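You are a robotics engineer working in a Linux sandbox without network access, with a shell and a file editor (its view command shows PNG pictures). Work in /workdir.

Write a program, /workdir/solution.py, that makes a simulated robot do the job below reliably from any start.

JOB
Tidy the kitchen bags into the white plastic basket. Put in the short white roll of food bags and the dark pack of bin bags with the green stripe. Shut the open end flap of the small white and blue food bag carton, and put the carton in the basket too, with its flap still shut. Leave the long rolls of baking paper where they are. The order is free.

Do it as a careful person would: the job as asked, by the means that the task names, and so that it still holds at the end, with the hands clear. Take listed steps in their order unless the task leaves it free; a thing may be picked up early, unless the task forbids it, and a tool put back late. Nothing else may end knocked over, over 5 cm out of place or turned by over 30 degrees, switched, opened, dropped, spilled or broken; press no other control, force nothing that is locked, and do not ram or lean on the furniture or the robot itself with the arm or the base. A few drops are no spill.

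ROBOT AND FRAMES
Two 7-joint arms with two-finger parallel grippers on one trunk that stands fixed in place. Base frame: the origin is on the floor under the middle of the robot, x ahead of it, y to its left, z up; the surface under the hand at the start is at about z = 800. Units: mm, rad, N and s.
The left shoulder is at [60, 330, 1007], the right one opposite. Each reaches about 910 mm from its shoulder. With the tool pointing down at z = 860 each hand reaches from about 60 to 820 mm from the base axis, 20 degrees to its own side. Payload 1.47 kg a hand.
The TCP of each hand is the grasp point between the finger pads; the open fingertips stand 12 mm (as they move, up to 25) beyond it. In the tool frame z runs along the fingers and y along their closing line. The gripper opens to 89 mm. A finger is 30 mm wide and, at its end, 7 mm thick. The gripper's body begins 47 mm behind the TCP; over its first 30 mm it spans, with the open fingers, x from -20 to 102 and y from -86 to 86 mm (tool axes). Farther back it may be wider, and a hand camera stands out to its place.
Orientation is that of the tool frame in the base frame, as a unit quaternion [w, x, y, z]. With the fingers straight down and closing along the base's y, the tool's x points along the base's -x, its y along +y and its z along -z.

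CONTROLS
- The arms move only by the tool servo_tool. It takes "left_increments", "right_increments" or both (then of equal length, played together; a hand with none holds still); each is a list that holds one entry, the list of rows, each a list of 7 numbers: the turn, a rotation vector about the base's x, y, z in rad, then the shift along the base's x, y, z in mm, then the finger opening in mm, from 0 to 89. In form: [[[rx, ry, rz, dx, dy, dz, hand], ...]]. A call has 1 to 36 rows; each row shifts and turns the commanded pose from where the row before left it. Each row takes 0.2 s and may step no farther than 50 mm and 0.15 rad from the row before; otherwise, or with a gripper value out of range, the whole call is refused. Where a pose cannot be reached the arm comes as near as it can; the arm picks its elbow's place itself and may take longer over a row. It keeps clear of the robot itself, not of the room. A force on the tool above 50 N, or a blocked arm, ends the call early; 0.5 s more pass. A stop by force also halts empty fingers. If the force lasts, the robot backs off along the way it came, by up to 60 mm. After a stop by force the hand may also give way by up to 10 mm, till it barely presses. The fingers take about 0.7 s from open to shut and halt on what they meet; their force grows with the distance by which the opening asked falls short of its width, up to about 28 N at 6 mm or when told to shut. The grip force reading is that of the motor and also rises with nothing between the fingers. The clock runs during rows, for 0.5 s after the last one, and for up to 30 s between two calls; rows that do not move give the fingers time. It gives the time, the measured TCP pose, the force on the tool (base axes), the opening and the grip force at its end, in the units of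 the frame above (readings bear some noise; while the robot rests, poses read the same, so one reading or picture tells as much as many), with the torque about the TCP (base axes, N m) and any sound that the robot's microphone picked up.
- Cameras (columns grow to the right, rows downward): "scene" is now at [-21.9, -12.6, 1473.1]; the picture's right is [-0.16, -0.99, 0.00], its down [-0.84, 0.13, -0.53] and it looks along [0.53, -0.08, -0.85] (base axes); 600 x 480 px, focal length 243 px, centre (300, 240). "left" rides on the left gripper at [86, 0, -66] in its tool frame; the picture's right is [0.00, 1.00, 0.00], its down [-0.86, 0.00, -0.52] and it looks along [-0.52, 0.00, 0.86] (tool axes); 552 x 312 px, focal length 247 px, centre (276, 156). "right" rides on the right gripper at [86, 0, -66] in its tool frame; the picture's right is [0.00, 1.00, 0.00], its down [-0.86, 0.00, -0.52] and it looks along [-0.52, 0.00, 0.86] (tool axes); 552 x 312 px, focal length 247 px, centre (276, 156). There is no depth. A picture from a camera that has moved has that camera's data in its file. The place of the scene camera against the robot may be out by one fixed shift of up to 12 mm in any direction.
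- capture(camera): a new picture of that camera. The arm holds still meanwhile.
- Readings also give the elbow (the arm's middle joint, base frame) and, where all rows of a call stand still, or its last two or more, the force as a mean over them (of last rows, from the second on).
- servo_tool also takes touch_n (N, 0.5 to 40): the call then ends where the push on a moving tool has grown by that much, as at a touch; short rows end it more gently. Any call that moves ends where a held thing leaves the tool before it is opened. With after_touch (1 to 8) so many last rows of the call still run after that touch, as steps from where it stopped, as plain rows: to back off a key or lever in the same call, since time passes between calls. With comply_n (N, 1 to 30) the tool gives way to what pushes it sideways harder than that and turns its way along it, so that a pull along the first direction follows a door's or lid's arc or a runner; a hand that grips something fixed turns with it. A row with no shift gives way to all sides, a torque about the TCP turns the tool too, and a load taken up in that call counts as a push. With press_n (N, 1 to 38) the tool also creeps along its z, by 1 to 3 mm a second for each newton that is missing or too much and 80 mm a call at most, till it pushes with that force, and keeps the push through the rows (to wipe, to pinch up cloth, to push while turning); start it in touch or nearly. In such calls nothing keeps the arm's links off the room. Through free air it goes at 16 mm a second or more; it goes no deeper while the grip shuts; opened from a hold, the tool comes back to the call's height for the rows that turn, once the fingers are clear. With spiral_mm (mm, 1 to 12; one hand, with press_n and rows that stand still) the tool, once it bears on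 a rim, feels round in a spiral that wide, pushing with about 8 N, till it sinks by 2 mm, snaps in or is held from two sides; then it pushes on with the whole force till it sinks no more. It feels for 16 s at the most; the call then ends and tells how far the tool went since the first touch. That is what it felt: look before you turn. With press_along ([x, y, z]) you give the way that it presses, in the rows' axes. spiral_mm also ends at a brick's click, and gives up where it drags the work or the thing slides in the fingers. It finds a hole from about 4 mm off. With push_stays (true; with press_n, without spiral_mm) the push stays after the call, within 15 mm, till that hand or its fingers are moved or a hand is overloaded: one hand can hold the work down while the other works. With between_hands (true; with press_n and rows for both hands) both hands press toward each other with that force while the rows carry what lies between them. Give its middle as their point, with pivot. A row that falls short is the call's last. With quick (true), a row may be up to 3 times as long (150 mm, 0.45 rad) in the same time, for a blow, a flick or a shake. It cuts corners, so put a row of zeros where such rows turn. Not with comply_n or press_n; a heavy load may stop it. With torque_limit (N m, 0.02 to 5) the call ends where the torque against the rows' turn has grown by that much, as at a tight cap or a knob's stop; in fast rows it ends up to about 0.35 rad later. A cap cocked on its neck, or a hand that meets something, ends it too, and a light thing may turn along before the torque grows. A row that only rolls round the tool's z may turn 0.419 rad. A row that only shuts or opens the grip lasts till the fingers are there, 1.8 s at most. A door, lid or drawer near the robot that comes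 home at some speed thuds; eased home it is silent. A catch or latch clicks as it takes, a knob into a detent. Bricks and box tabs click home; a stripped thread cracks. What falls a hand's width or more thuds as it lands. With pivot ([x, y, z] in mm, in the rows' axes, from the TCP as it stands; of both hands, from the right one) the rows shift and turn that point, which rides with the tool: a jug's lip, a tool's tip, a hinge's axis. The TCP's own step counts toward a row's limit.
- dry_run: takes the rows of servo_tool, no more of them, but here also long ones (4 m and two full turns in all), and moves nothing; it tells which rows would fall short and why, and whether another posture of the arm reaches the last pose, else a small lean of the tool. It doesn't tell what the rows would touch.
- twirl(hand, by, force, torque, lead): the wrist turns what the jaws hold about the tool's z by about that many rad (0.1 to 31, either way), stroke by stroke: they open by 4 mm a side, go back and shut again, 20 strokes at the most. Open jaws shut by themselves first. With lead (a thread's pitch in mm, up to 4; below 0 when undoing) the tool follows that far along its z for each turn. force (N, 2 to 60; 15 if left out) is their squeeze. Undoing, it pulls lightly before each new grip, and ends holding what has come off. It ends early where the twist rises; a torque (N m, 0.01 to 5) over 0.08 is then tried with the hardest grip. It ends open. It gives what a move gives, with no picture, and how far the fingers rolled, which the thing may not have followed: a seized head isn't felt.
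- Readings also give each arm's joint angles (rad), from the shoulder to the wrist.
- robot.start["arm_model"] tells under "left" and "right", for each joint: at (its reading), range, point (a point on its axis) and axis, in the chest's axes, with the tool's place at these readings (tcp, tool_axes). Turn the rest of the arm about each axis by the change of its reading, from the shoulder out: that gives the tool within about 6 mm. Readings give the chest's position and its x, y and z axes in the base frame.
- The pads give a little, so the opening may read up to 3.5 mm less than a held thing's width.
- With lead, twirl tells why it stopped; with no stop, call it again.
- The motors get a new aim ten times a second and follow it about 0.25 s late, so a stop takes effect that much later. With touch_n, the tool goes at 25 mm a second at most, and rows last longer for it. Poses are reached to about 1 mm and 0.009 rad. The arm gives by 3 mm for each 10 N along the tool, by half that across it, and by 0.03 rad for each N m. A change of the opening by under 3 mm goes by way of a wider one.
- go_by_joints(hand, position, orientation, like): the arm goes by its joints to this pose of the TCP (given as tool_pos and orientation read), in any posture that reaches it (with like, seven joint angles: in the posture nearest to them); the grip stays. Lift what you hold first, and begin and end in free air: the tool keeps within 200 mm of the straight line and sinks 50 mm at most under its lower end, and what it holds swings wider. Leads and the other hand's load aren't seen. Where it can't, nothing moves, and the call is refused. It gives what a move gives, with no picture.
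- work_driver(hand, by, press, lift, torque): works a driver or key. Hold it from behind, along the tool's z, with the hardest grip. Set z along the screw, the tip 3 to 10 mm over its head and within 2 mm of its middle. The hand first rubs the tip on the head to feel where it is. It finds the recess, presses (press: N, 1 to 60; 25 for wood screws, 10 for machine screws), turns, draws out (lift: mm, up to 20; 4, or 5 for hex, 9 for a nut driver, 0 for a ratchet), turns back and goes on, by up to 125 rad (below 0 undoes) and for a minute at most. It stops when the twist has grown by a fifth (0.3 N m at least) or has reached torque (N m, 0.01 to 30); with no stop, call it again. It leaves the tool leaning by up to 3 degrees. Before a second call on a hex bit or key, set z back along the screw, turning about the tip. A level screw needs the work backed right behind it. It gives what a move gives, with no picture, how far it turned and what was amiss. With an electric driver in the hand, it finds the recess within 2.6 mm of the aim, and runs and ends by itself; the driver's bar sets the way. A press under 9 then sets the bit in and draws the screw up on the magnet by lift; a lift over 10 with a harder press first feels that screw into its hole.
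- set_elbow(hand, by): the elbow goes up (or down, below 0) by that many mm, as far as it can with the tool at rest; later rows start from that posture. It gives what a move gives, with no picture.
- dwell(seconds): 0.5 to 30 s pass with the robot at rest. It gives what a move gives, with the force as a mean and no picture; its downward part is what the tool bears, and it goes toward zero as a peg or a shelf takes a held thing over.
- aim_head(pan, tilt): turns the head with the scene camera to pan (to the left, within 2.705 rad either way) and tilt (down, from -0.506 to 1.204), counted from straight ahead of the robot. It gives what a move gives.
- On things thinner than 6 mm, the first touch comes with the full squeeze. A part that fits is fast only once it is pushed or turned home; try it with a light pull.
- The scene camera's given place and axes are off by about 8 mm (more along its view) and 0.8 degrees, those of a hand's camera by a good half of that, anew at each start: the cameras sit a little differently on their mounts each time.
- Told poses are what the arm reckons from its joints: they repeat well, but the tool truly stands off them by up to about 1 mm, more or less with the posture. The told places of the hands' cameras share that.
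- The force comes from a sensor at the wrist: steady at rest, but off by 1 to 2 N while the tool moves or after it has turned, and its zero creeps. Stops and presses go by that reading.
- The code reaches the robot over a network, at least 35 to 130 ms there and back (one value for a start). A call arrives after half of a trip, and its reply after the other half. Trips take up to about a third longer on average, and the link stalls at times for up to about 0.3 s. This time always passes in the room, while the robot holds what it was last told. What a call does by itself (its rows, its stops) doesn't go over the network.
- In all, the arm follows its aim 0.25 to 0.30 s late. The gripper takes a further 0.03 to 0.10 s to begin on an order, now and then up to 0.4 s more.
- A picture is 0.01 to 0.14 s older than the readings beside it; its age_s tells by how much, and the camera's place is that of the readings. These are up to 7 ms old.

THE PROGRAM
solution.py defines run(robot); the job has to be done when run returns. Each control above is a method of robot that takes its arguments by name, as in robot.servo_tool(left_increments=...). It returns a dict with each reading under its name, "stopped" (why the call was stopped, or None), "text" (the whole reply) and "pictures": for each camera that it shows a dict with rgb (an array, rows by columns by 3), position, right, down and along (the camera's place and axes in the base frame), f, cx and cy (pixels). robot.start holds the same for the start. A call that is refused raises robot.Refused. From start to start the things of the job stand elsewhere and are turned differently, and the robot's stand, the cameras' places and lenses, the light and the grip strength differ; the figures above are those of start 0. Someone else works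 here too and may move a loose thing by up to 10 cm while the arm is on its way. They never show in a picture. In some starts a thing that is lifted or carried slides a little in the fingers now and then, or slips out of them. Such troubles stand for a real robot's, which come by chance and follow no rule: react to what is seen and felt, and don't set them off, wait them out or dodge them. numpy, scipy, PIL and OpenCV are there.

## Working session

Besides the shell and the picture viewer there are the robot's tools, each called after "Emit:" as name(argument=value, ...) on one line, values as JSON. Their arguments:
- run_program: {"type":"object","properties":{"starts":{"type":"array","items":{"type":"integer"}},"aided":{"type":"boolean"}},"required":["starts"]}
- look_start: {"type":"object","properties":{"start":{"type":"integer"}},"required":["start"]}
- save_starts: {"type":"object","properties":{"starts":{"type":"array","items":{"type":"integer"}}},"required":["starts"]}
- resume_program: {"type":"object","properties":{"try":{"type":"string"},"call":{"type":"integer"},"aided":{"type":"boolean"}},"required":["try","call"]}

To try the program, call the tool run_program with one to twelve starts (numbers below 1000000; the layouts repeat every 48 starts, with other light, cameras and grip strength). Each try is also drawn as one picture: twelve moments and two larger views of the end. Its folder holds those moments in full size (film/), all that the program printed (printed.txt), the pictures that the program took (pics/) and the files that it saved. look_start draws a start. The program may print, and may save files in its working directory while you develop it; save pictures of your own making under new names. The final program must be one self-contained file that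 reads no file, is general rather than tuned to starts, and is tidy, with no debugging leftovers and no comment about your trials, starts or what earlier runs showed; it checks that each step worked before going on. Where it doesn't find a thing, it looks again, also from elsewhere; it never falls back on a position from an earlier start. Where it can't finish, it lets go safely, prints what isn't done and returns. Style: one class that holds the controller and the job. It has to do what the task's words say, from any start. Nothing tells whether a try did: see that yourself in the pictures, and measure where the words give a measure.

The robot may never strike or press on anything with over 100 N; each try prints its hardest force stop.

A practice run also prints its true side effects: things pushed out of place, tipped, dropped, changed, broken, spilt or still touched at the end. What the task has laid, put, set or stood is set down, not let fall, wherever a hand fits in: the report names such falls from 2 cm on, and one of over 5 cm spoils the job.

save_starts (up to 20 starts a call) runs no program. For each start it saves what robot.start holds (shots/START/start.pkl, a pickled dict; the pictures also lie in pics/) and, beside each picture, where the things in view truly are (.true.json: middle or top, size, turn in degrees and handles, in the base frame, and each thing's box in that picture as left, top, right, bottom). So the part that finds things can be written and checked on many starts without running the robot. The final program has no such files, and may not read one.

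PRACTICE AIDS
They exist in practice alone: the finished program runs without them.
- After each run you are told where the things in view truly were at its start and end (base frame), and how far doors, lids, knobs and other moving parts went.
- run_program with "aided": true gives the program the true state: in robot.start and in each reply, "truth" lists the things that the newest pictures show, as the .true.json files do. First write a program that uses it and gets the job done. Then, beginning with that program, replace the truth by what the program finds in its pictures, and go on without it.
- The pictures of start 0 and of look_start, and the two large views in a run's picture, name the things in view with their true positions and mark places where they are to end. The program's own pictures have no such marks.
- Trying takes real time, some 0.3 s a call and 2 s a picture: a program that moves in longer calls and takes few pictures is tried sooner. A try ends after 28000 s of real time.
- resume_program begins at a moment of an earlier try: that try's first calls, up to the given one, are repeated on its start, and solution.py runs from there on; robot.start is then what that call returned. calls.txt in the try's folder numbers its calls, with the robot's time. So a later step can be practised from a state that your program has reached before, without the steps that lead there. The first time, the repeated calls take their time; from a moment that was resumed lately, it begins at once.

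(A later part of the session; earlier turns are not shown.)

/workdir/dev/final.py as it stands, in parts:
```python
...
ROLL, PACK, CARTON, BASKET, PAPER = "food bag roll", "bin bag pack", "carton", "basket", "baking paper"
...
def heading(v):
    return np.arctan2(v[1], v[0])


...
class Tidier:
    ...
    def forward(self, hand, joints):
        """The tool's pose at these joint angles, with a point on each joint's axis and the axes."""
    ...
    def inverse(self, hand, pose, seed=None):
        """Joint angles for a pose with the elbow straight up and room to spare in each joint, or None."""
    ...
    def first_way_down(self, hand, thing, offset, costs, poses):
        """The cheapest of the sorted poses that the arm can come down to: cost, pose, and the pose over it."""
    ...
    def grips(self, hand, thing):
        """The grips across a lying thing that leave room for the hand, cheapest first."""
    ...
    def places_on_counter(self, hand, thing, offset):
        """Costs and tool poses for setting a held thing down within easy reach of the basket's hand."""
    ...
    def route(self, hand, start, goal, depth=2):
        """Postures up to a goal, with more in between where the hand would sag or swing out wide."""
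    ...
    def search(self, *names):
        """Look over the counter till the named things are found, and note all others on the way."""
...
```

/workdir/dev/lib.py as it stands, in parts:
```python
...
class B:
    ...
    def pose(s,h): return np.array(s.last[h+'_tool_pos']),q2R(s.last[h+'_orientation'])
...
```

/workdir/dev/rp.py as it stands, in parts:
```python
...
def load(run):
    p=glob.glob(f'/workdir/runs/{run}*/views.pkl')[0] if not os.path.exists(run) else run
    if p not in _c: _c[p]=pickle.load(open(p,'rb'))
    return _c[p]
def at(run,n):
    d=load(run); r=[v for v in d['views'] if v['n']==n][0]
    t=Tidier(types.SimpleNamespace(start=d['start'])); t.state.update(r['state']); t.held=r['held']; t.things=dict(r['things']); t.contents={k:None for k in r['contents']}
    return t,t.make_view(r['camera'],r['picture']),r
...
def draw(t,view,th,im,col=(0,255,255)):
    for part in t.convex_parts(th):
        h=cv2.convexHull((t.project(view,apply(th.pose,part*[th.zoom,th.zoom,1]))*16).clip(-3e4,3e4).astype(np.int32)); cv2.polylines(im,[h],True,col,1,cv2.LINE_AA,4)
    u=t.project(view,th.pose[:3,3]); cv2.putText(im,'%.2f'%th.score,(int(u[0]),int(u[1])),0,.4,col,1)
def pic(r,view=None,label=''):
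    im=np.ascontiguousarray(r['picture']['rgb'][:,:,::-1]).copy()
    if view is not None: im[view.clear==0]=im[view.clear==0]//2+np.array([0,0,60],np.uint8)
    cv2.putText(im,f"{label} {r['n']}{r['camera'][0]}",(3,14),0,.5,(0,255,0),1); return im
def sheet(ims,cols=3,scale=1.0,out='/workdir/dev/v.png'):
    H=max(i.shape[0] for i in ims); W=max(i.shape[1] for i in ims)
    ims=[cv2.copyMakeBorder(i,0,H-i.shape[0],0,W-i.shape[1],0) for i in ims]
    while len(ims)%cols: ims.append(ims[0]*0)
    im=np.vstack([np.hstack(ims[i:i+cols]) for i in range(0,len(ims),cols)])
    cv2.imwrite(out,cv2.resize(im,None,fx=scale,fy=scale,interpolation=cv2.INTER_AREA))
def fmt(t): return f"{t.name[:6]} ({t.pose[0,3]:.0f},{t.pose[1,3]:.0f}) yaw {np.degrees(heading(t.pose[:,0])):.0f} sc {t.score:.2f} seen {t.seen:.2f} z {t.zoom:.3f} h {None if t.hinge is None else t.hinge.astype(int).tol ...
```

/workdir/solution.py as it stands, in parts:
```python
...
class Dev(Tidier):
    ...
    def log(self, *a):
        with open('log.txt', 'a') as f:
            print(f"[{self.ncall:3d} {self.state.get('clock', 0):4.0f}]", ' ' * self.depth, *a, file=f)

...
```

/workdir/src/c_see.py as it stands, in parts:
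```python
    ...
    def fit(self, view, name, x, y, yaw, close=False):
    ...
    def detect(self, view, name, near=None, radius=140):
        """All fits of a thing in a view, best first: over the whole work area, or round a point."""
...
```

Emit:
run_program(starts=[10,18,41,24,33,47], aided=true)

```text
start 10: the program ran to its end; ended at 266 s after 146 calls; force stops 0; side effects: none; picture: runs/018_start10/film.png
truly, at the start (base frame, mm): food bag roll middle [397.0, 468.0, 820.0], turned -76.0 degrees; white basket top [624.0, 156.0, 804.0], turned -14.0 degrees; carton flap middle [828.0, 440.0, 857.0], turned to 99.2 degrees (shut 0.0, open 170.0); food bag carton middle [715.0, 482.0, 826.0], turned -20.0 degrees; roll of bin bags middle [250.0, 492.0, 826.0], turned 49.0 degrees; white basket middle [624.0, 156.0, 857.0], turned -14.0 degrees
truly, at the end (base frame, mm): food bag roll middle [718.0, 130.0, 824.0], turned 79.0 degrees; white basket top [624.0, 156.0, 804.0], turned -14.0 degrees; carton flap middle [507.0, 125.0, 828.0], turned to 0.0 degrees (shut 0.0, open 170.0); food bag carton middle [596.0, 101.0, 830.0], turned 165.0 degrees; roll of bin bags middle [590.0, 210.0, 830.0], turned 166.0 degrees; ginger bag loop middle [406.0, -604.0, 998.0]; ginger bag knot middle [406.0, -604.0, 975.0], turned -90.0 degrees; small baking paper offcut middle [527.0, -698.0, 1101.0], its own corners [[399.0, -642.0, 1069.0], [419.0, -778.0, 1088.0], [656.0, -754.0, 1095.0], [641.0, -610.0, 1104.0]], 97% lying open; yellow ginger bag middle [406.0, -602.0, 890.0]
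truly, parts that move: carton flap turns from 0 (shut) to 170 (open) degrees: 99.2 at the start, -0 to 99.2 on the way, 0 at the end
Setback 27 the food bag roll slipped from the fingers
Setback 89 the carton slipped from the fingers

start 18: the program ran to its end; ended at 254 s after 135 calls; force stops 0; side effects: none; picture: runs/018_start18/film.png
truly, at the start (base frame, mm): food bag roll middle [447.0, -378.0, 820.0], turned -102.0 degrees; carton flap middle [480.0, -675.0, 857.0], turned to 99.2 degrees (shut 0.0, open 170.0); food bag carton middle [598.0, -647.0, 826.0], turned -166.0 degrees; roll of bin bags middle [425.0, -105.0, 826.0], turned -62.0 degrees; front dust tab middle [504.0, -648.0, 827.0], turned to 0.0 degrees (shut 0.0, open 150.0)
truly, at the end (base frame, mm): roll of bin bags middle [96.0, -637.0, 830.0], turned -53.0 degrees; white basket middle [87.0, -702.0, 857.0], turned -53.0 degrees
truly, parts that move: carton flap turns from 0 (shut) to 170 (open) degrees: 99.2 at the start, -0 to 99.2 on the way, 0 at the end; front dust tab turns from 0 (shut) to 150 (open) degrees: 0 at the start, 0 to 0 on the way, 0 at the end; second drawer slides from 0 (shut) to 595 (open) mm: 0 at the start, 0 to 0 on the way, 0 at the end; kitchen scale tare button slides from 0 (shut) to 2 (open) mm: -0 at the start, -0 to -0 on the way, -0 at the end; third drawer slides from 0 (shut) to 595 (open) mm: 0 at the start, 0 to 0 on the way, 0 at the end; end cupboard door turns from 0 (shut) to 108 (open) degrees: 0 at the start, 0 to 0 on the way, 0 at the end; top drawer slides from 0 (shut) to 595 (open) mm: 0 at the start, 0 to 0 on the way, 0 at the end
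Setback 79 the carton slipped from the fingers
Setback 111 the carton slipped from the fingers

start 41: the program ran to its end; ended at 3617 s after 1461 calls; force stops 0; side effects: none; picture: runs/018_start41/film.png
truly, at the start (base frame, mm): food bag roll middle [475.0, -281.0, 820.0], turned 173.0 degrees; carton flap middle [709.0, -357.0, 857.0], turned to 99.2 degrees (shut 0.0, open 170.0); food bag carton middle [756.0, -469.0, 826.0], turned 113.0 degrees; roll of bin bags middle [340.0, -149.0, 826.0], turned 25.0 degrees; white basket middle [120.0, -585.0, 857.0], turned 45.0 degrees
truly, at the end (base frame, mm): food bag roll middle [475.0, -281.0, 820.0], turned 173.0 degrees; white basket top [120.0, -585.0, 804.0], turned 45.0 degrees; carton flap middle [709.0, -357.0, 857.0], turned to 99.2 degrees (shut 0.0, open 170.0); food bag carton middle [756.0, -469.0, 826.0], turned 113.0 degrees; roll of bin bags middle [340.0, -149.0, 826.0], turned 25.0 degrees; white basket middle [120.0, -585.0, 857.0], turned 45.0 degrees
truly, parts that move: carton flap turns from 0 (shut) to 170 (open) degrees: 99.2 at the start, 99.2 to 99.2 on the way, 99.2 at the end
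Setback 30 the basket could not be found
Setback 57 the basket could not be found
Setback 84 the basket could not be found
Setback 111 the basket could not be found
Setback 138 the basket could not be found
Setback 165 the basket could not be found
Setback 192 the basket could not be found
Setback 219 the basket could not be found
Setback 246 the basket could not be found
Setback 273 the basket could not be found
Setback 300 the basket could not be found
Setback 327 the basket could not be found
Setback 354 the basket could not be found
Setback 381 the basket could not be found
Setback 408 the basket could not be found
Setback 435 the basket could not be found
Setback 462 the basket could not be found
Setback 489 the basket could not be found
Setback 516 the basket could not be found
Setback 543 the basket could not be found
Setback 570 the basket could not be found
Setback 597 the basket could not be found
Setback 624 the basket could not be found
Setback 651 the basket could not be found
Setback 678 the basket could not be found
Setback 705 the basket could not be found
Setback 732 the basket could not be found
Setback 759 the basket could not be found
Setback 786 the basket could not be found
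Setback 813 the basket could not be found
Setback 840 the basket could not be found
Setback 867 the basket could not be found
Setback 894 the basket could not be found
Setback 921 the basket could not be found
Setback 948 the basket could not be found
Setback 975 the basket could not be found
Setback 1002 the basket could not be found
Setback 1029 the basket could not be found
Setback 1056 the basket could not be found
Setback 1083 the basket could not be found
Setback 1110 the basket could not be found
Setback 1137 the basket could not be found
Setback 1164 the basket could not be found
Setback 1191 the basket could not be found
Setback 1218 the basket could not be found
Setback 1245 the basket could not be found
Setback 1272 the basket could not be found
Setback 1299 the basket could not be found
Setback 1326 the basket could not be found
Setback 1353 the basket could not be found
Setback 1380 the basket could not be found
Setback 1407 the basket could not be found
Setback 1434 the basket could not be found
Setback 1461 the basket could not be found
Not done: the food bag roll is not in the basket.
Not done: the bin bag pack is not in the basket.
Not done: the carton is not in the basket.
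Not done: the carton's flap is not shut.

start 24: the program ran to its end; ended at 233 s after 119 calls; force stops 0; side effects: none; picture: runs/018_start24/film.png
truly, at the start (base frame, mm): food bag roll middle [637.0, 57.0, 820.0], turned 165.0 degrees; white basket top [778.0, -398.0, 804.0], turned 102.0 degrees; carton flap middle [672.0, 339.0, 857.0], turned to 99.2 degrees (shut 0.0, open 170.0); food bag carton middle [711.0, 225.0, 826.0], turned 109.0 degrees; roll of bin bags middle [440.0, 69.0, 826.0], turned 178.0 degrees
truly, at the end (base frame, mm): food bag roll middle [801.0, -497.0, 825.0], turned -168.0 degrees; white basket top [778.0, -398.0, 804.0], turned 102.0 degrees; carton flap middle [691.0, -433.0, 828.0], turned to 0.0 degrees (shut 0.0, open 170.0); food bag carton middle [782.0, -414.0, 830.0], turned -168.0 degrees; roll of bin bags middle [768.0, -328.0, 830.0], turned 12.0 degrees
truly, parts that move: carton flap turns from 0 (shut) to 170 (open) degrees: 99.2 at the start, -0 to 99.2 on the way, 0 at the end; rear dust tab turns from 0 (shut) to 150 (open) degrees: 0 at the start, 0 to 0 on the way, 0 at the end; second drawer slides from 0 (shut) to 595 (open) mm: 0 at the start, 0 to 0 on the way, 0 at the end; kitchen scale tare button slides from 0 (shut) to 2 (open) mm: -0 at the start, -0 to -0 on the way, -0 at the end; top drawer slides from 0 (shut) to 595 (open) mm: 0 at the start, 0 to 0 on the way, 0 at the end
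Setback 18 the food bag roll slipped from the fingers

start 33: the program ran to its end; ended at 233 s after 136 calls; force stops 0; side effects: none; picture: runs/018_start33/film.png
truly, at the start (base frame, mm): food bag roll middle [372.0, 46.0, 820.0], turned 2.0 degrees; white basket top [786.0, -329.0, 804.0], turned -81.0 degrees; carton flap middle [816.0, -1.0, 857.0], turned to 99.2 degrees (shut 0.0, open 170.0); food bag carton middle [760.0, 106.0, 826.0], turned -62.0 degrees; roll of bin bags middle [320.0, 296.0, 826.0], turned 102.0 degrees; unwrapped baking paper roll middle [665.0, 288.0, 825.0], turned 0.0 degrees
truly, at the end (base frame, mm): food bag roll middle [771.0, -253.0, 824.0], turned -171.0 degrees; carton flap middle [816.0, -3.0, 856.0], turned to 97.2 degrees (shut 0.0, open 170.0); food bag carton middle [760.0, 105.0, 826.0], turned -62.0 degrees; roll of bin bags middle [782.0, -318.0, 830.0], turned 9.0 degrees
truly, parts that move: carton flap turns from 0 (shut) to 170 (open) degrees: 99.2 at the start, 97.2 to 99.2 on the way, 97.2 at the end; front dust tab turns from 0 (shut) to 150 (open) degrees: 0 at the start, 0 to 0 on the way, 0 at the end; second drawer slides from 0 (shut) to 595 (open) mm: 0 at the start, 0 to 0 on the way, 0 at the end; kitchen scale tare button slides from 0 (shut) to 2 (open) mm: -0 at the start, -0 to -0 on the way, -0 at the end; top drawer slides from 0 (shut) to 595 (open) mm: 0 at the start, 0 to 0 on the way, 0 at the end; third drawer slides from 0 (shut) to 595 (open) mm: 0 at the start, 0 to 0 on the way, 0 at the end
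Setback 36 the bin bag pack slipped from the fingers
Setback 72 the bin bag pack slipped from the fingers
Setback 111 it found no way there; nothing moved
Setback 112 it found no way there; nothing moved
Setback 113 it found no way there; nothing moved
Setback 114 it found no way there; nothing moved
Setback 115 it found no way there; nothing moved
Setback 116 it found no way there; nothing moved
Setback 117 it found no way there; nothing moved
Setback 118 it found no way there; nothing moved
Setback 119 it found no way there; nothing moved
Setback 120 it found no way there; nothing moved
Setback 121 it found no way there; nothing moved
Setback 122 it found no way there; nothing moved
Setback 123 it found no way there; nothing moved
Setback 124 it found no way there; nothing moved
Setback 125 it found no way there; nothing moved
Setback 126 it found no way there; nothing moved
Setback 127 it found no way there; nothing moved
Setback 128 it found no way there; nothing moved
Setback 129 it found no way there; nothing moved
Not done: the carton is not in the basket.
Not done: the carton's flap is not shut.

start 47: the program ran to its end; ended at 321 s after 164 calls; force stops 0; side effects: none; picture: runs/018_start47/film.png
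truly, at the start (base frame, mm): food bag roll middle [473.0, 192.0, 820.0], turned -128.0 degrees; white basket top [754.0, -384.0, 804.0], turned -23.0 degrees; carton flap middle [676.0, 40.0, 857.0], turned to 99.2 degrees (shut 0.0, open 170.0); food bag carton middle [759.0, 128.0, 826.0], turned -133.0 degrees; roll of bin bags middle [353.0, 408.0, 826.0], turned 159.0 degrees; front dust tab middle [681.0, 76.0, 827.0], turned to 0.0 degrees (shut 0.0, open 150.0)
truly, at the end (base frame, mm): food bag roll middle [669.0, -348.0, 824.0], turned -113.0 degrees; carton flap middle [698.0, -392.0, 828.0], turned to 0.0 degrees (shut 0.0, open 170.0); food bag carton middle [785.0, -427.0, 830.0], turned 158.0 degrees; roll of bin bags middle [816.0, -349.0, 830.0], turned 155.0 degrees
truly, parts that move: carton flap turns from 0 (shut) to 170 (open) degrees: 99.2 at the start, -0 to 102.7 on the way, 0 at the end; front dust tab turns from 0 (shut) to 150 (open) degrees: 0 at the start, 0 to 0.2 on the way, 0.1 at the end; kitchen scale tare button slides from 0 (shut) to 2 (open) mm: -0 at the start, -0 to -0 on the way, -0 at the end; second drawer slides from 0 (shut) to 595 (open) mm: 0 at the start, 0 to 0 on the way, 0 at the end; third drawer slides from 0 (shut) to 595 (open) mm: 0 at the start, 0 to 0 on the way, 0 at the end; top drawer slides from 0 (shut) to 595 (open) mm: 0 at the start, 0 to 0 on the way, 0 at the end
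Setback 122 the carton slipped from the fingers
```

```bash
cd /workdir/dev; python3 sum.py 018 | grep -v 'could not be found' | grep -v 'no way there' | grep -vE '^ +\|[RPC] *$' | cut -c1-330; sed -n '/^\[ 9[0-9]/,/^\[112/p' ../runs/018_start33/log.txt | cut -c1-200; sed -n '100,111p' ../runs/018_start33/calls.log | cut -c1-260
python3 - <<'E'
from rp import *
d=load('018_start41'); ims=[]
for v in d['views'][:11]:
    t,view,r=at('018_start41',v['n']); im=pic(r,view)
    for th in t.detect(view,BASKET): draw(t,view,th,im); print(v['n'],v['camera'],fmt(th))
    ims.append(im[:400])
sheet(ims,4,.65)
E
```

```text
018_start10 |R NB@16[-51,-30] 
   !27 the food bag roll slipped from the fingers
   |R arrNO sdx6.3 arr0.84 |P sdl11.6 c:basket@76(0.78 e-1,-7,-0) c:basket@78(0.78 e-1,-7,-0) c:basket@80(0.77 e-1,-7,-0) arr0.44 |C 
   !89 the carton slipped from the fingers
   |C arrNO f:carton@110(0.94 e7,5,-1 [0,0,1]65) c:carton@113(0.8 e4,-3,-0 [0,0,1]48) <click@126> sdl9.0 arr0.74 [146  266]cpu 25
018_start18 |R NB@30[-77,-3] sdx1.7 arr0.79 |P sdl3.7 arr0.60 |C 
   !79 the carton slipped from the fingers
   |C arrNO f:carton@87(0.89 e10,10,-0 [0,0,1]65) c:carton@90(0.7 e-3,-0,0 [0,0,1]48) <click@103> 
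   !111 the carton slipped from the fingers
   |C arrNO f:carton@118(0.91 e10,12,-1 None0) c:carton@120(1.0 e2,-0,0 None0) sdl-0.6 arr1.11 [135  254]cpu 25
018_start24 |R <thud@16> 
   !18 the food bag roll slipped from the fingers
   |R arrNO sdx-0.2 arr0.88 |P sdx2.8 c:basket@64(0.78 e-2,-1,-0) arr0.69 |C c:carton@69(0.77 e-2,4,-0 [0,0,1]48) NB@71[-2,4] c:carton@74(0.76 e-1,4,-0 [0,0,1]65) > sdx-0.0 |C <click@104> sdx-1.0 arr0.61 [119  233]cpu 20
018_start33 |R c:roll@11(0.78 e-2,-1,0) sdx-0.0 arr1.47 |P 
   !36 the bin bag pack slipped from the fingers
   |P arrNO > sdl0.7 |P 
   !72 the bin bag pack slipped from the fingers
   |P arrNO sdx6.9 arr0.92 |C > STOP@111 
   |C > STOP@112 
   |C > STOP@113 
   |C > STOP@114 
   |C > STOP@115 
   |C > STOP@116 
   |C > STOP@117 
   |C > STOP@118 
   |C > STOP@119 
   |C > STOP@120 
   |C > STOP@121 
   |C > STOP@122 
   |C > STOP@123 
   |C > STOP@124 
   |C > STOP@125 
   |C > STOP@126 
   |C > STOP@127 
   |C > STOP@128 
   > STOP@129 
   [136  233]cpu 23
018_start41 |R 
018_start47 |R c:basket@8(1.0 e9,-2,-0) sdx0.6 arr0.85 |P sdl2.6 arr0.79 |C c:carton@60(0.85 e2,3,0 [0,0,1]65) c:carton@66(1.0 e-1,0,-0 [0,0,1]82) > sdl0.1 |C > sdx86.1 |C c:carton@116(0.91 e-1,2,-0 [0,0,1]82) 
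   !122 the carton slipped from the fingers
   |C arrNO c:carton@135(0.86 e-1,4,-0 [0,0,1]82) <click@148> sdl3.4 arr0.58 [164  321]cpu 28
[ 90  174]   put_in_basket
[ 94  187]      set_down at [16.0, 0.0] x tilt 0 height 6.9
[100  194]     close right basket (785,-332) y99 sc 0.94 seen 0.89 z1.03  | err [-1.0, -3.0] dyaw -0.5
[100  194]     arrival bin bag pack True True share 0.92
[100  194]  tidy carton
[100  194]   pick_up carton
[100  194]      grip left cost 1.4 kind (-20, 0) roll 0 open 89 direct False cpu 0.2
[105  204]      close left carton (757,108) y-63 sc 1.00 seen 1.00 z1.02 h[0, 0, 1]99  | err [-3.0, 2.0] dyaw -0.7
[107  205]    take  
[110  212]   put_on_counter
[111  212]    REFUSED go_by_joints it found no way there; nothing moved
[111  212]  SETBACK it found no way there; nothing moved
[111  212]  tidy carton
[111  212]   put_on_counter
[112  212]    REFUSED go_by_joints it found no way there; nothing moved
100 194.3 capture right    
101 196.9 go_by_joints   right pos [329.3, -330.0, 1200.3] w 88.7 gf 0.1 F [0.0, -0.1, 0.4] T [0.01, -0.01, -0.01] q [-0.02, -0.58, 0.01, 1.88, 0.0, 1.84, 0.78]  
102 199.0 go_by_joints   right pos [173.9, -575.0, 1200.4] w 88.7 gf 0.0 F [0.0, -0.5, -0.5] T [0.09, 0.0, 0.02] q [-1.11, -0.57, -0.02, 1.88, -0.0, 1.84, 1.06]  
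103 201.4 go_by_joints   left pos [330.5, 330.1, 1200.2] w 88.7 gf 0.2 F [0.0, 0.1, -0.2] T [-0.01, 0.0, -0.01] q [0.04, -0.57, -0.02, 1.87, -0.01, 1.84, 1.53]  
104 203.6 go_by_joints   left pos [721.8, 198.2, 957.1] w 88.7 gf 0.1 F [-0.1, -0.3, 0.2] T [0.05, 0.0, 0.0] q [0.12, 0.58, -0.01, 1.34, 0.34, 1.06, 2.0]  
105 203.6 capture left    
106 205.3 servo_tool   left pos [749.1, 126.0, 893.0] w 88.7 gf 0.0 F [-0.2, 0.0, 0.4] T [0.02, -0.03, -0.01] q [0.22, 0.78, -0.0, 1.2, 0.33, 0.96, 2.1]  
107 205.3 capture left    
108 208.4 servo_tool  {'touch_n': 6} left pos [756.9, 106.9, 838.9] w 88.7 gf 0.0 F [0.2, 0.0, 0.4] T [0.01, 0.03, 0.0] q [0.24, 0.9, 0.0, 1.16, 0.34, 0.88, 2.1]  
109 209.7 servo_tool   left pos [756.9, 107.2, 838.9] w 63.2 gf 5.1 F [0.3, 0.1, 0.5] T [-0.01, 0.02, 0.0] q [0.24, 0.9, 0.0, 1.16, 0.34, 0.88, 2.1]  
110 211.7 servo_tool   left pos [757.0, 107.5, 998.3] w 63.2 gf 5.2 F [0.1, -0.1, -0.1] T [0.01, 0.01, 0.0] q [0.25, 0.69, -0.02, 1.1, 0.33, 1.03, 2.15]  
111 211.7 go_by_joints   left pos [757.0, 107.5, 998.3] w 63.2 gf 5.2 F [0.1, -0.1, -0.1] T [0.01, 0.01, 0.0] q [0.25, 0.69, -0.02, 1.1, 0.33, 1.03, 2.15]  
4 scene basket (79,-444) yaw 77 sc 0.41 seen 0.30 z 0.995 h None 
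4 scene basket (697,-284) yaw 51 sc 0.03 seen 1.00 z 0.999 h None 
4 scene basket (658,34) yaw 46 sc 0.00 seen 0.74 z 1.000 h None 
4 scene basket (781,-160) yaw 133 sc 0.00 seen 1.00 z 1.008 h None 
5 left basket (784,204) yaw 45 sc 0.51 seen 0.30 z 1.000 h None 
5 left basket (548,745) yaw 135 sc 0.31 seen 0.50 z 1.000 h None 
5 left basket (297,417) yaw 45 sc 0.00 seen 0.82 z 0.999 h None 
6 right basket (124,-582) yaw 45 sc 1.00 seen 0.43 z 1.009 h None 
6 right basket (127,-504) yaw 135 sc 0.46 seen 0.58 z 1.000 h None 
6 right basket (100,58) yaw 121 sc 0.18 seen 0.09 z 1.000 h None 
6 right basket (68,11) yaw 133 sc 0.14 seen 0.04 z 1.000 h None 
8 left basket (507,697) yaw 135 sc 0.38 seen 0.85 z 1.043 h None 
11 right basket (124,-588) yaw 45 sc 0.97 seen 0.50 z 1.007 h None 
11 right basket (124,-510) yaw 135 sc 0.80 seen 0.46 z 1.009 h None 
11 right basket (72,-639) yaw 44 sc 0.67 seen 0.43 z 1.008 h None 
11 right basket (691,-349) yaw 119 sc 0.13 seen 0.59 z 0.991 h None 
14 left basket (363,454) yaw 135 sc 0.45 seen 0.60 z 1.003 h None 
14 left basket (405,496) yaw 135 sc 0.24 seen 0.61 z 1.001 h None 
14 left basket (315,405) yaw 135 sc 0.18 seen 0.54 z 1.003 h None 
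14 left basket (716,248) yaw 45 sc 0.00 seen 0.84 z 1.000 h None 
17 right basket (781,-115) yaw 45 sc 0.05 seen 0.74 z 0.996 h None 
17 right basket (773,-214) yaw 46 sc 0.01 seen 0.74 z 1.001 h None 
17 right basket (726,-269) yaw 57 sc 0.00 seen 0.78 z 1.000 h None 
17 right basket (671,-342) yaw 51 sc 0.00 seen 0.90 z 0.993 h None 
23 right basket (117,-589) yaw 45 sc 1.00 seen 0.60 z 1.012 h None 
23 right basket (179,-528) yaw 45 sc 0.66 seen 0.44 z 1.013 h None 
23 right basket (39,-588) yaw 134 sc 0.52 seen 0.67 z 1.015 h None 
23 right basket (124,-512) yaw 135 sc 0.53 seen 0.41 z 0.983 h None 
26 left basket (7,-456) yaw 51 sc 0.13 seen 0.27 z 1.000 h None 
26 left basket (5,-288) yaw 122 sc 0.09 seen 0.40 z 1.000 h None 
26 left basket (-26,129) yaw -42 sc 0.00 seen 0.37 z 0.996 h None 
29 right basket (230,43) yaw 45 sc 0.28 seen 0.86 z 1.002 h None 
29 right basket (408,351) yaw 131 sc 0.22 seen 0.68 z 1.000 h None 
29 right basket (403,282) yaw 53 sc 0.08 seen 0.70 z 0.999 h None 
29 right basket (316,303) yaw 135 sc 0.06 seen 0.59 z 1.000 h None 
```

View /workdir/dev/v.png

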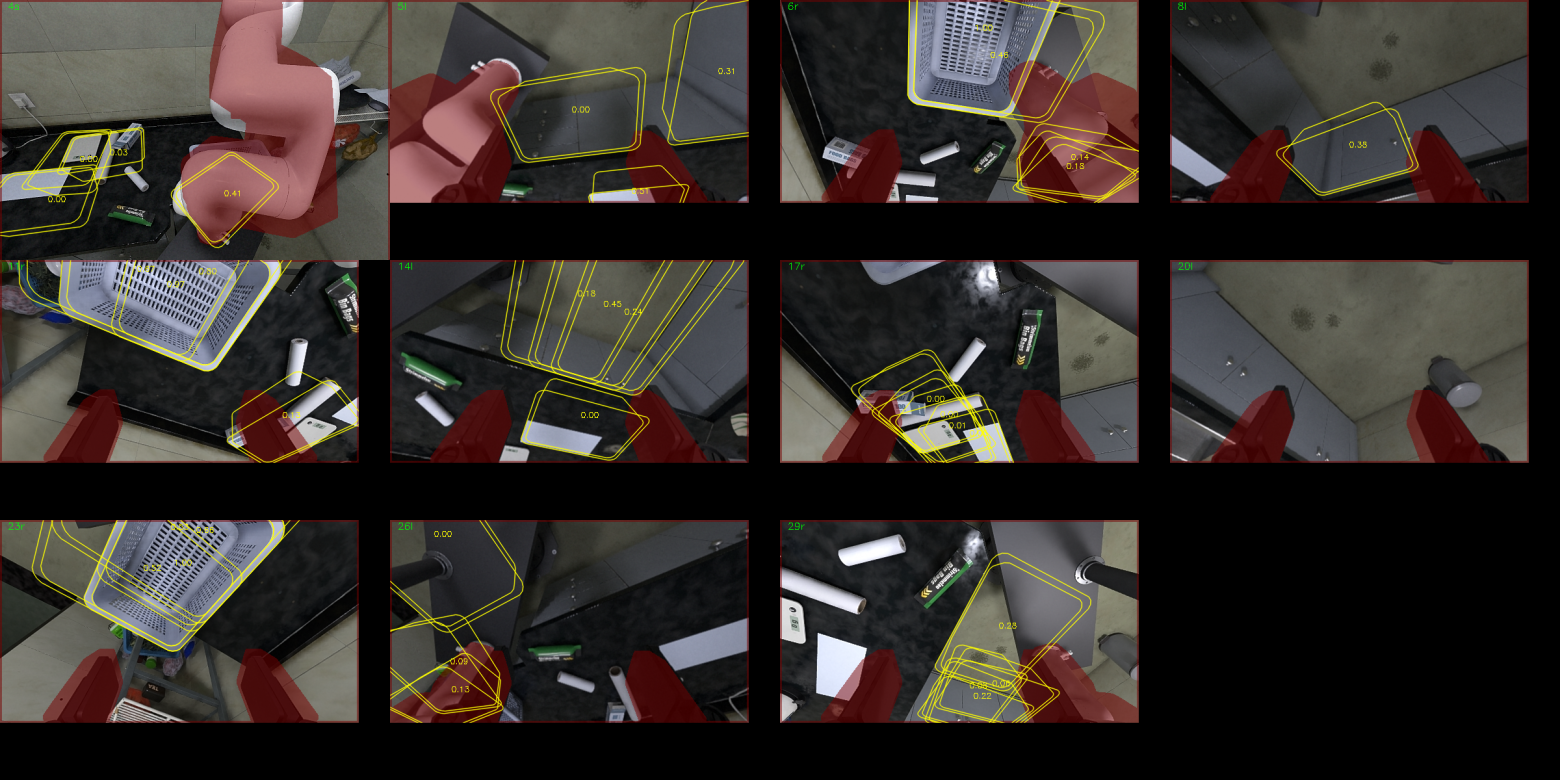

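```bash
cd /workdir/dev; sed -n '110,113p' ../runs/018_start33/calls.txt | cut -c1-400; sed -n '/^\[ 5[5-9]/,/^\[124/p' ../runs/018_start47/log.txt | cut -c1-170; sed -n '92,106p' ../runs/018_start47/calls.log | cut -c1-230
python3 - <<'E'
from rp import *
ims=[]
for run,n in (('018_start24',69),('018_start24',71),('018_start24',74),('018_start47',60),('018_start47',66),('018_start47',116)):
    t,v,r=at(run,n); b=t.things[CARTON]; im=pic(r)
    th=t.fit(v,CARTON,*b.pose[:2,3],heading(b.pose[:,0]),close=True); draw(t,v,th,im); ims.append(im)
sheet(ims,3,.85)
E
```

```text
110 211.7 s servo_tool
111 223.2 s servo_tool
112 224.3 s servo_tool
113 225.3 s servo_tool
92 183.1 servo_tool   left pos [174.4, 574.2, 1200.0] w 0.0 gf 22.5 F [1.0, -0.5, 0.1] T [0.1, 0.18, 0.03] q [-1.1, -0.58, -0.02, 1.88, -0.01, 1.84, 1.06]  
93 185.4 go_by_joints   left pos [329.7, 329.8, 1200.2] w 0.0 gf 22.3 F [0.3, -0.1, 0.1] T [0.01, 0.07, 0.03] q [-0.0, -0.58, 0.0, 1.88, 0.0, 1.84, 1.64]  
94 187.6 go_by_joints   left pos [439.9, 199.3, 1071.1] w 0.0 gf 23.2 F [1.6, 0.2, 1.0] T [0.02, 0.28, -0.08] q [0.2, -0.75, 0.02, 2.67, 0.66, 0.59, 2.22]  
95 188.9 servo_tool   left pos [491.6, 155.8, 1070.6] w 0.0 gf 22.5 F [1.1, 0.3, 1.4] T [0.03, 0.23, -0.07] q [0.24, -0.5, 0.1, 2.52, 0.71, 0.45, 2.25]  
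96 192.9 servo_tool  {'touch_n': 4} left pos [490.1, 157.6, 986.1] w 0.0 gf 22.9 F [0.1, 0.1, -0.2] T [-0.02, -0.02, 0.0] q [0.44, -0.37, -0.02, 2.63, 1.02, 0.22, 1.92]  
97 195.6 servo_tool  {'touch_n': 3} left pos [524.8, 128.2, 987.0] w 0.0 gf 23.4 F [0.0, 0.0, -0.1] T [-0.01, 0.0, -0.01] q [0.47, -0.21, -0.01, 2.48, 1.06, 0.19, 1.91]  
98 197.5 servo_tool   left pos [439.5, 200.8, 1070.4] w 0.0 gf 22.4 F [0.2, -0.4, -0.1] T [0.03, 0.02, 0.01] q [0.17, -0.75, 0.04, 2.67, 0.68, 0.61, 2.21]  
99 199.5 servo_tool   left pos [492.2, 156.6, 1071.1] w 0.0 gf 23.0 F [-0.1, -0.1, -0.1] T [0.02, 0.0, 0.01] q [0.21, -0.5, 0.12, 2.51, 0.73, 0.47, 2.22]  
100 204.4 servo_tool  {'touch_n': 4} left pos [490.8, 156.6, 987.0] w 0.0 gf 23.3 F [-0.3, 0.2, 0.3] T [-0.01, -0.01, 0.0] q [0.4, -0.36, 0.02, 2.62, 1.05, 0.23, 1.9]  
101 207.6 servo_tool  {'touch_n': 3} left pos [525.3, 129.4, 986.4] w 0.0 gf 22.7 F [-0.1, 0.0, 0.1] T [0.02, 0.02, 0.02] q [0.42, -0.21, 0.03, 2.48, 1.08, 0.21, 1.89]  
102 209.6 servo_tool   left pos [438.8, 199.9, 1070.0] w 0.0 gf 22.8 F [0.0, 0.0, 0.0] T [0.01, 0.01, 0.01] q [0.14, -0.76, 0.08, 2.67, 0.71, 0.61, 2.19]  
103 211.9 go_by_joints   left pos [329.7, 329.9, 1200.5] w 0.0 gf 22.3 F [-1.2, -0.3, -0.9] T [0.05, -0.17, 0.0] q [-0.02, -0.58, 0.01, 1.88, 0.01, 1.83, 1.61]  
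104 213.9 go_by_joints   left pos [173.8, 575.2, 1199.7] w 0.0 gf 22.9 F [-0.5, -1.2, -0.5] T [0.19, -0.08, 0.01] q [-1.12, -0.58, -0.01, 1.88, -0.01, 1.84, 1.05]  
105 215.4 servo_tool   left pos [174.0, 574.5, 1199.8] w 88.9 gf 0.1 F [-0.4, -0.9, -0.7] T [0.15, -0.07, -0.01] q [-1.11, -0.58, -0.01, 1.88, -0.01, 1.84, 1.06]  
106 217.8 go_by_joints   right pos [566.3, 76.9, 1011.7] w 63.3 gf 7.7 F [-0.9, 0.7, 0.5] T [-0.09, -0.11, -0.03] q [0.66, 0.54, 0.03, 1.2, -0.03, 1.29, 0.21]  
```

View /workdir/dev/v.png

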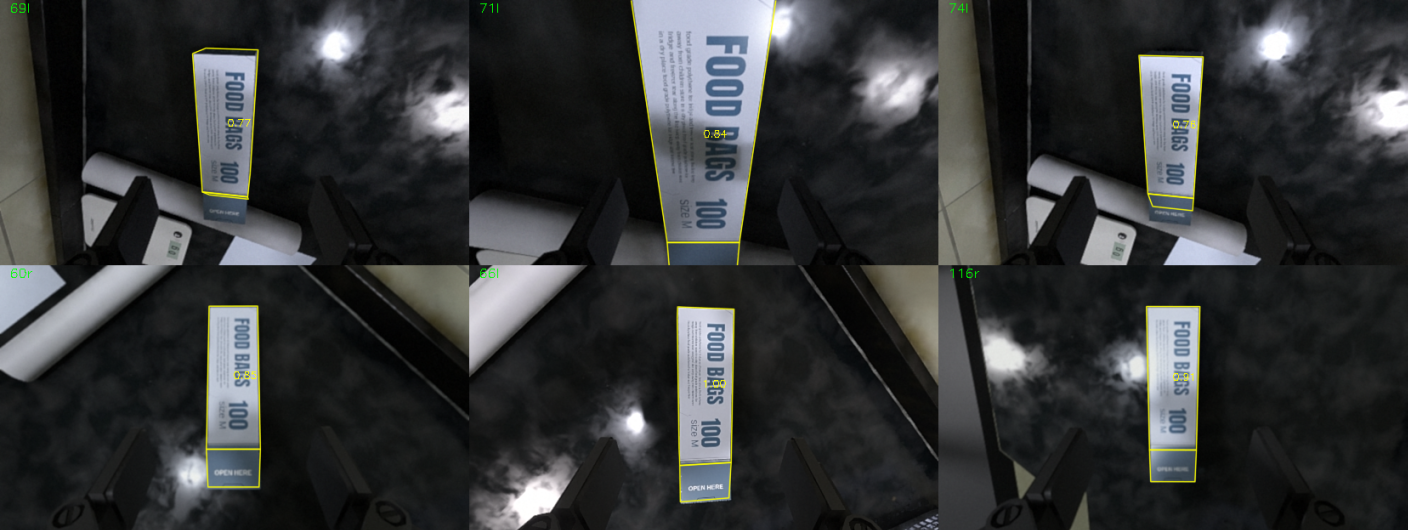

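```bash
cd /workdir/dev; awk '{n=substr($0,2,3)+0} n>=76 && n<=124' ../runs/018_start47/log.txt | cut -c1-170; sed -n '84,91p;107,112p' ../runs/018_start47/calls.log | cut -c1-200; ls ../runs/018_start47/film | head -20
```

```text
[ 78  159]  tidy carton
[ 78  159]   pick_up carton
[ 78  159]      grip right cost 1.1 kind (20, -15) roll 0 open 89 direct True cpu 1.2
[ 85  171]      close right carton (544,61) y120 sc 0.88 seen 1.00 z1.00 h[0, 0, 1]99  | err [6.0, -5.0] dyaw -0.0
[ 87  174]    take  
[ 90  180]   shut_flap
[105  215]   put_on_counter
[108  224]      set_down at [384.0, -329.0] x tilt 0 height 86.1
[112  228]  tidy carton
[112  228]   pick_up carton
[112  228]      grip right cost 1.1 kind (20, -15) roll 0 open 89 direct True cpu 1.3
[114  231]      close right carton (536,122) y-90 sc 0.92 seen 0.83 z1.02 h[0, 0, 1]99  | err [-1.0, 7.0] dyaw -0.1
[114  231]      grip right cost 1.1 kind (20, -15) roll 0 open 89 direct True cpu 1.1
[116  234]      close right carton (536,117) y-90 sc 0.91 seen 1.00 z1.02 h[0, 0, 1]82  | err [-1.0, 2.0] dyaw -0.1
[118  236]    take  
[122  244]  SETBACK the carton slipped from the fingers
[122  244]  tidy carton
84 171.4 go_by_joints   right pos [529.8, 82.1, 998.1] w 88.5 gf 0.1 F [1.5, -0.7, -2.2] T [-0.09, 0.17, -0.06] q [0.83, 0.66, 0.02, 1.03, -0.34, 1.56, 1.92]  
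85 171.4 capture right    
86 173.5 servo_tool   right pos [541.8, 63.7, 891.6] w 88.5 gf 0.1 F [2.2, -0.4, -2.4] T [-0.15, 0.27, -0.1] q [0.8, 0.66, 0.01, 1.33, -0.36, 1.26, 1.99]  
87 173.5 capture right    
88 176.5 servo_tool  {'touch_n': 6} right pos [552.0, 48.3, 839.3] w 88.5 gf 0.1 F [0.1, -0.8, 0.0] T [0.1, 0.01, 0.02] q [0.77, 0.71, -0.0, 1.42, -0.38, 1.13, 2.0]  
89 178.3 servo_tool   right pos [551.5, 48.3, 839.3] w 63.3 gf 7.8 F [-0.5, 0.1, -0.1] T [-0.03, -0.07, 0.01] q [0.77, 0.71, -0.0, 1.41, -0.37, 1.14, 1.99]  
90 180.2 servo_tool   right pos [551.4, 48.3, 989.9] w 63.3 gf 7.5 F [-0.3, 0.1, -0.6] T [-0.03, -0.06, 0.01] q [0.78, 0.61, -0.0, 1.14, -0.33, 1.49, 1.87]  
91 181.7 go_by_joints   right pos [609.0, 58.3, 989.6] w 63.3 gf 7.5 F [-0.3, 0.4, 0.1] T [-0.05, -0.02, -0.01] q [0.71, 0.7, 0.03, 1.03, -0.38, 1.38, 1.5]  
107 220.1 go_by_joints   right pos [537.6, 82.7, 989.3] w 63.3 gf 8.2 F [0.0, -0.6, 0.3] T [0.17, -0.01, 0.0] q [0.59, 0.38, 0.04, 1.55, 0.31, 1.02, -1.08]  
108 223.8 servo_tool  {'touch_n': 4} right pos [537.4, 83.9, 925.7] w 63.3 gf 7.3 F [-0.6, -0.2, -0.4] T [0.04, -0.09, -0.03] q [0.58, 0.44, 0.07, 1.66, 0.33, 0.86, -1.13] stopped in row 8 (right hand
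109 225.1 servo_tool   right pos [537.7, 82.7, 926.0] w 83.6 gf 0.0 F [-0.1, 0.3, 0.1] T [-0.05, -0.01, 0.0] q [0.58, 0.43, 0.07, 1.66, 0.34, 0.86, -1.13]  
110 226.1 servo_tool   right pos [536.8, 70.8, 958.2] w 83.6 gf 0.1 F [-0.3, -0.3, 0.0] T [0.04, -0.04, -0.01] q [0.56, 0.38, 0.06, 1.65, 0.33, 0.93, -1.13]  
111 227.2 servo_tool   right pos [537.6, 70.4, 977.3] w 83.6 gf 0.2 F [-0.3, 0.1, 0.2] T [-0.04, -0.04, -0.01] q [0.56, 0.36, 0.06, 1.62, 0.32, 0.98, -1.11]  
112 228.2 servo_tool   right pos [537.6, 70.5, 977.4] w 88.5 gf 0.0 F [-0.2, 0.1, 0.2] T [-0.03, -0.03, 0.0] q [0.56, 0.36, 0.06, 1.62, 0.32, 0.98, -1.11]  
00_0s.png
01_19s.png
02_44s.png
03_66s.png
04_87s.png
05_113s.png
06_134s.png
07_171s.png
08_204s.png
09_240s.png
10_284s.png
11_321s.png
```

```bash
cd /workdir/dev; sed -n '108p' ../runs/018_start47/calls.log | cut -c200-; python3 - <<'E'
import cv2,numpy as np
ims=[cv2.imread(f'/workdir/runs/018_start47/film/{n}') for n in ('07_171s.png','08_204s.png','09_240s.png')]
print(ims[0].shape)
cv2.imwrite('v.png',cv2.resize(np.hstack(ims),None,fx=.8,fy=.8,interpolation=cv2.INTER_AREA))
E
```

```text
d): the force on the tool changed by as much as was asked; the commanded pose now lies on the row's line, as far along as the tool got 
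(400, 640, 3)
```

View /workdir/dev/v.png

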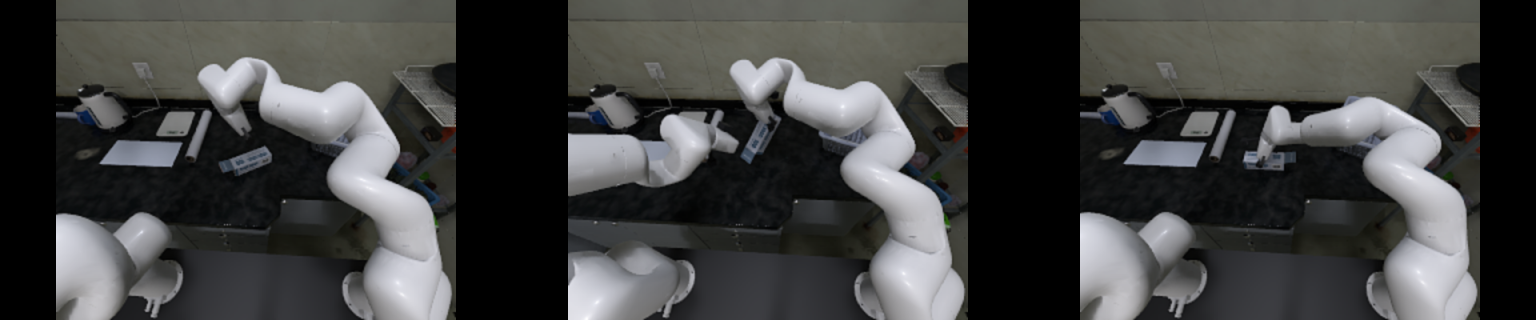

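```bash
cd /workdir/runs; for d in 016* 017* 018*; do awk -v d=$d '/pick_up/{c=($0~/carton/)} c&&/ grip /{g=$0; sub(/.*kind/,"",g); sub(/roll.*/,"",g)} c&&/close.*carton/{e=$0; sub(/.*carton \([0-9,-]*\)/,"",e); sub(/sc .*err/,"",e); sub(/dyaw.*/,"",e)} c&&/take/{printf "\n%s %s %s:", d, g, e} c&&/SETBACK/{printf " SLIP"} c&&/heard/{printf " %s",$NF} c&&/shut_flap/{printf " stroke"} c&&/set_down/{printf " sd%s",$NF}' $d/log.txt; done; grep -h dwell 018*/calls.log | head -3
```

```text
017_start0  (20, 0)   y161  [6.0, -3.0] : sd1.1
017_start0  (0, 0)   y0  [7.0, -4.0] : SLIP
017_start0  (0, 0)   y0  [-6.0, -4.0] : stroke SLIP
017_start0  (0, 0)   y165  [-11.0, 5.0] : SLIP
017_start0  (0, 0)   y165  [-5.0, 3.0] : stroke click sd-0.0
017_start12  (20, -15)   y-103  [0.0, -0.0] : stroke SLIP
017_start12  (0, 0)   y160  [-12.0, 4.0] : stroke click sd5.1
017_start40  (30, 0)   y-144  [-3.0, -3.0] : sd3.2
017_start40  (20, 0)   y60  [2.0, -3.0] : stroke SLIP
017_start40  (20, 15)   y102  [3.0, 1.0] : stroke sd-0.9
017_start40  (20, 0)   y-150  [1.0, 2.0] : SLIP
017_start40  (20, 0)   y-150  [-2.0, 1.0] : stroke click sd-1.0
017_start7  (40, 55)   y-134  [0.0, -2.0] : sd0.6
017_start7  (0, 0)   y150  [-2.0, -1.0] : stroke click sd3.0
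018_start10  (0, -15)   y-20  [7.0, 0.0] : stroke SLIP
018_start10  (0, 0)   y-69  [4.0, -3.0] : stroke click sd9.0
018_start18  (0, 0)   y-166  [-0.0, -1.0] : stroke SLIP
018_start18  (0, 0)   y135  [-3.0, -0.0] : stroke click SLIP
018_start18  (0, 0)   y-132  [2.0, -0.0] : sd-0.6
018_start24  (0, 0)   y109  [-1.0, 4.0] : sd-0.0
018_start24  (10, 15)   y-1  [3.0, 0.0] : stroke click sd-1.0
018_start33  (-20, 0)   y-63  [-3.0, 2.0] : SLIP SLIP SLIP SLIP SLIP SLIP SLIP SLIP SLIP SLIP SLIP SLIP SLIP SLIP SLIP SLIP SLIP SLIP SLIP
018_start47  (20, 15)   y-133  [-1.0, 0.0] : sd0.1
018_start47  (20, -15)   y120  [6.0, -5.0] : stroke sd86.1
018_start47  (20, -15)   y-90  [-1.0, 2.0] : SLIP
018_start47  (20, -15)   y-91  [-1.0, 4.0] : stroke click sd3.427 54.7 dwell     
89 170.0 dwell     thud
79 152.8 dwell     thudawk: fatal: cannot open file `016_start0/log.txt' for reading: No such file or directory
```

```bash
cd /workdir/dev; python3 - <<'E'
from rp import *
t,v,r=at('018_start33',107)
th=t.things[CARTON]; t.contents={ROLL:None,PACK:None}
t.first_places={k:x.pose[:3,3] for k,x in t.things.items()}
t.first_places.update({ROLL:np.array([372,46,820.]),PACK:np.array([320,296,826.])})
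g=[g for g in t.grips('left',th) if g.kind==(-20,0)][0]
t.held=Record(hand='left',thing=t.things.pop(CARTON),offset=g.offset,width=63)
c,pose,over=t.first_way_down('left',th,g.offset,*t.places_on_counter('left',th,g.offset))
q0=np.array([0.25, 0.69, -0.02, 1.1, 0.33, 1.03, 2.15]); goal=t.inverse('left',over)
print(over.round(2),goal.round(2))
for q in t.route('left',q0,goal): print(q.round(2),t.forward('left',q)[0][:3,3].round())
print(t.models['left'].limits)
E
grep -c . ../runs/018_start33/calls.txt; grep -h 'go_by_joints' ../runs/01[78]*/calls.log | python3 -c "
import sys,re
last={};m=[]
for l in sys.stdin:
    h=re.search(r'(left|right) pos',l)[1]; q=eval(re.search(r'q (\[.*?\])',l)[1])
    if h in last: m.append(abs(q[6]-last[h][6]))
    last[h]=q
print(sorted(round(x,1) for x in m)[-15:])"
```

```text
[[-9.4000e-01  0.0000e+00  3.4000e-01  5.2635e+02]
 [ 0.0000e+00  1.0000e+00  0.0000e+00  5.4300e+01]
 [-3.4000e-01  0.0000e+00 -9.4000e-01  9.8963e+02]
 [ 0.0000e+00  0.0000e+00  0.0000e+00  1.0000e+00]] [ 0.6   0.03  0.    2.04 -0.27  0.8  -2.38]
[ 0.42  0.3  -0.01  1.53  0.03  1.01 -0.11] [ 638.   72. 1043.]
[ 0.6   0.03  0.    2.04 -0.27  0.8  -2.38] [526.  54. 990.]
[[-3.05433  3.05433]
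 [-2.02458  2.05949]
 [-3.05433  3.05433]
 [-0.05236  3.15905]
 [-3.05433  3.05433]
 [-1.65806  3.10669]
 [-3.05433  3.05433]]
117
[3.7, 3.7, 3.7, 3.7, 3.7, 3.7, 3.7, 3.7, 3.7, 3.7, 3.7, 3.9, 4.6, 4.8, 5.2]
```

```bash
cd /workdir/dev; python3 - <<'E'
from rp import *
t,v,r=at('018_start33',107)
th=t.things[CARTON]; t.contents={ROLL:None,PACK:None}
print(open('/workdir/runs/018_start33/log.txt').read().count('found'))
import re
fp={}
for l in open('/workdir/runs/018_start33/log.txt'):
    m=re.search(r'found (\w+) \((.*?),(.*?)\)',l)
    if m: fp.setdefault(m[1],np.array([float(m[2]),float(m[3]),820]))
t.first_places=fp; print(fp)
g=[g for g in t.grips('left',th) if g.kind==(-20,0)][0]
t.held=Record(hand='left',thing=t.things.pop(CARTON),offset=g.offset,width=63)
c,pose,over=t.first_way_down('left',th,g.offset,*t.places_on_counter('left',th,g.offset))
q0=np.array([0.25, 0.69, -0.02, 1.1, 0.33, 1.03, 2.15]); goal=t.inverse('left',over)
calls=[]
for q in t.route('left',q0,goal):
    p=t.forward('left',q)[0]; x,y,z,w=Rotation.from_matrix(p[:3,:3]).as_quat().tolist()
    print(q.round(2),p[:3,3].round()); calls.append(dict(hand='left',position=p[:3,3].tolist(),orientation=[w,x,y,z],like=q.tolist()))
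open('/workdir/solution.py','w').write(f'''
def run(robot):
    for c in {calls!r}:
        for like in (True,False):
            try:
                r=robot.go_by_joints(**{{k:v for k,v in c.items() if like or k!='like'}}); print('ok',like,r['left_joint angles'],r['left_tool_pos']); break
            except robot.Refused as e: print('refused',like,e)
''')
E
```

```text
45
{'basket': array([ 775., -305.,  820.]), 'paper': array([698., 303., 820.]), 'carton': array([761., 120., 820.]), 'roll': array([376.,  60., 820.]), 'pack': array([311., 296., 820.])}
[ 0.42  0.58 -0.01  1.09  0.09  1.47  0.86] [ 629.   60. 1021.]
[ 0.51  0.54 -0.    1.14 -0.03  1.61  0.2 ] [ 574.   58. 1014.]
[ 0.59  0.5   0.    1.28 -0.15  1.68 -0.45] [524.  65. 990.]
```

Emit:
resume_program(try="runs/018_start33", call=110)

```text
start 33: the program ran to its end; ended at 217 s after 3 calls; force stops 0; side effects: carton is still touched; picture: runs/019_start33/film.png
truly, at the start (base frame, mm): food bag roll middle [372.0, 46.0, 820.0], turned 2.0 degrees; white basket top [786.0, -329.0, 804.0], turned -81.0 degrees; carton flap middle [816.0, -1.0, 857.0], turned to 99.2 degrees (shut 0.0, open 170.0); food bag carton middle [760.0, 106.0, 826.0], turned -62.0 degrees; roll of bin bags middle [320.0, 296.0, 826.0], turned 102.0 degrees; unwrapped baking paper roll middle [665.0, 288.0, 825.0], turned 0.0 degrees
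truly, at the end (base frame, mm): food bag roll middle [771.0, -253.0, 824.0], turned -171.0 degrees; carton flap middle [462.0, 172.0, 1007.0], turned to 98.4 degrees (shut 0.0, open 170.0); food bag carton middle [522.0, 67.0, 977.0], turned 120.0 degrees; roll of bin bags middle [782.0, -318.0, 830.0], turned 9.0 degrees; unwrapped baking paper roll middle [665.0, 288.0, 825.0], turned 0.0 degrees; top drawer middle [512.0, 195.0, 675.0], slid to 0.0 (shut 0.0, open 595.0)
truly, parts that move: carton flap turns from 0 (shut) to 170 (open) degrees: 99.2 at the start, 98.4 to 99.2 on the way, 98.4 at the end; second drawer slides from 0 (shut) to 595 (open) mm: 0 at the start, 0 to 0 on the way, 0 at the end; kitchen scale tare button slides from 0 (shut) to 2 (open) mm: -0 at the start, -0 to -0 on the way, -0 at the end; third drawer slides from 0 (shut) to 595 (open) mm: 0 at the start, 0 to 0 on the way, 0 at the end; top drawer slides from 0 (shut) to 595 (open) mm: 0 at the start, 0 to 0 on the way, 0 at the end
ok True [0.408, 0.585, 0.007, 1.08, 0.077, 1.475, 0.864] [629.3, 59.7, 1020.9]
ok True [0.496, 0.539, 0.009, 1.145, -0.037, 1.613, 0.201] [574.0, 57.8, 1014.7]
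ok True [0.585, 0.496, 0.009, 1.285, -0.155, 1.677, -0.449] [523.7, 65.5, 989.0]
```

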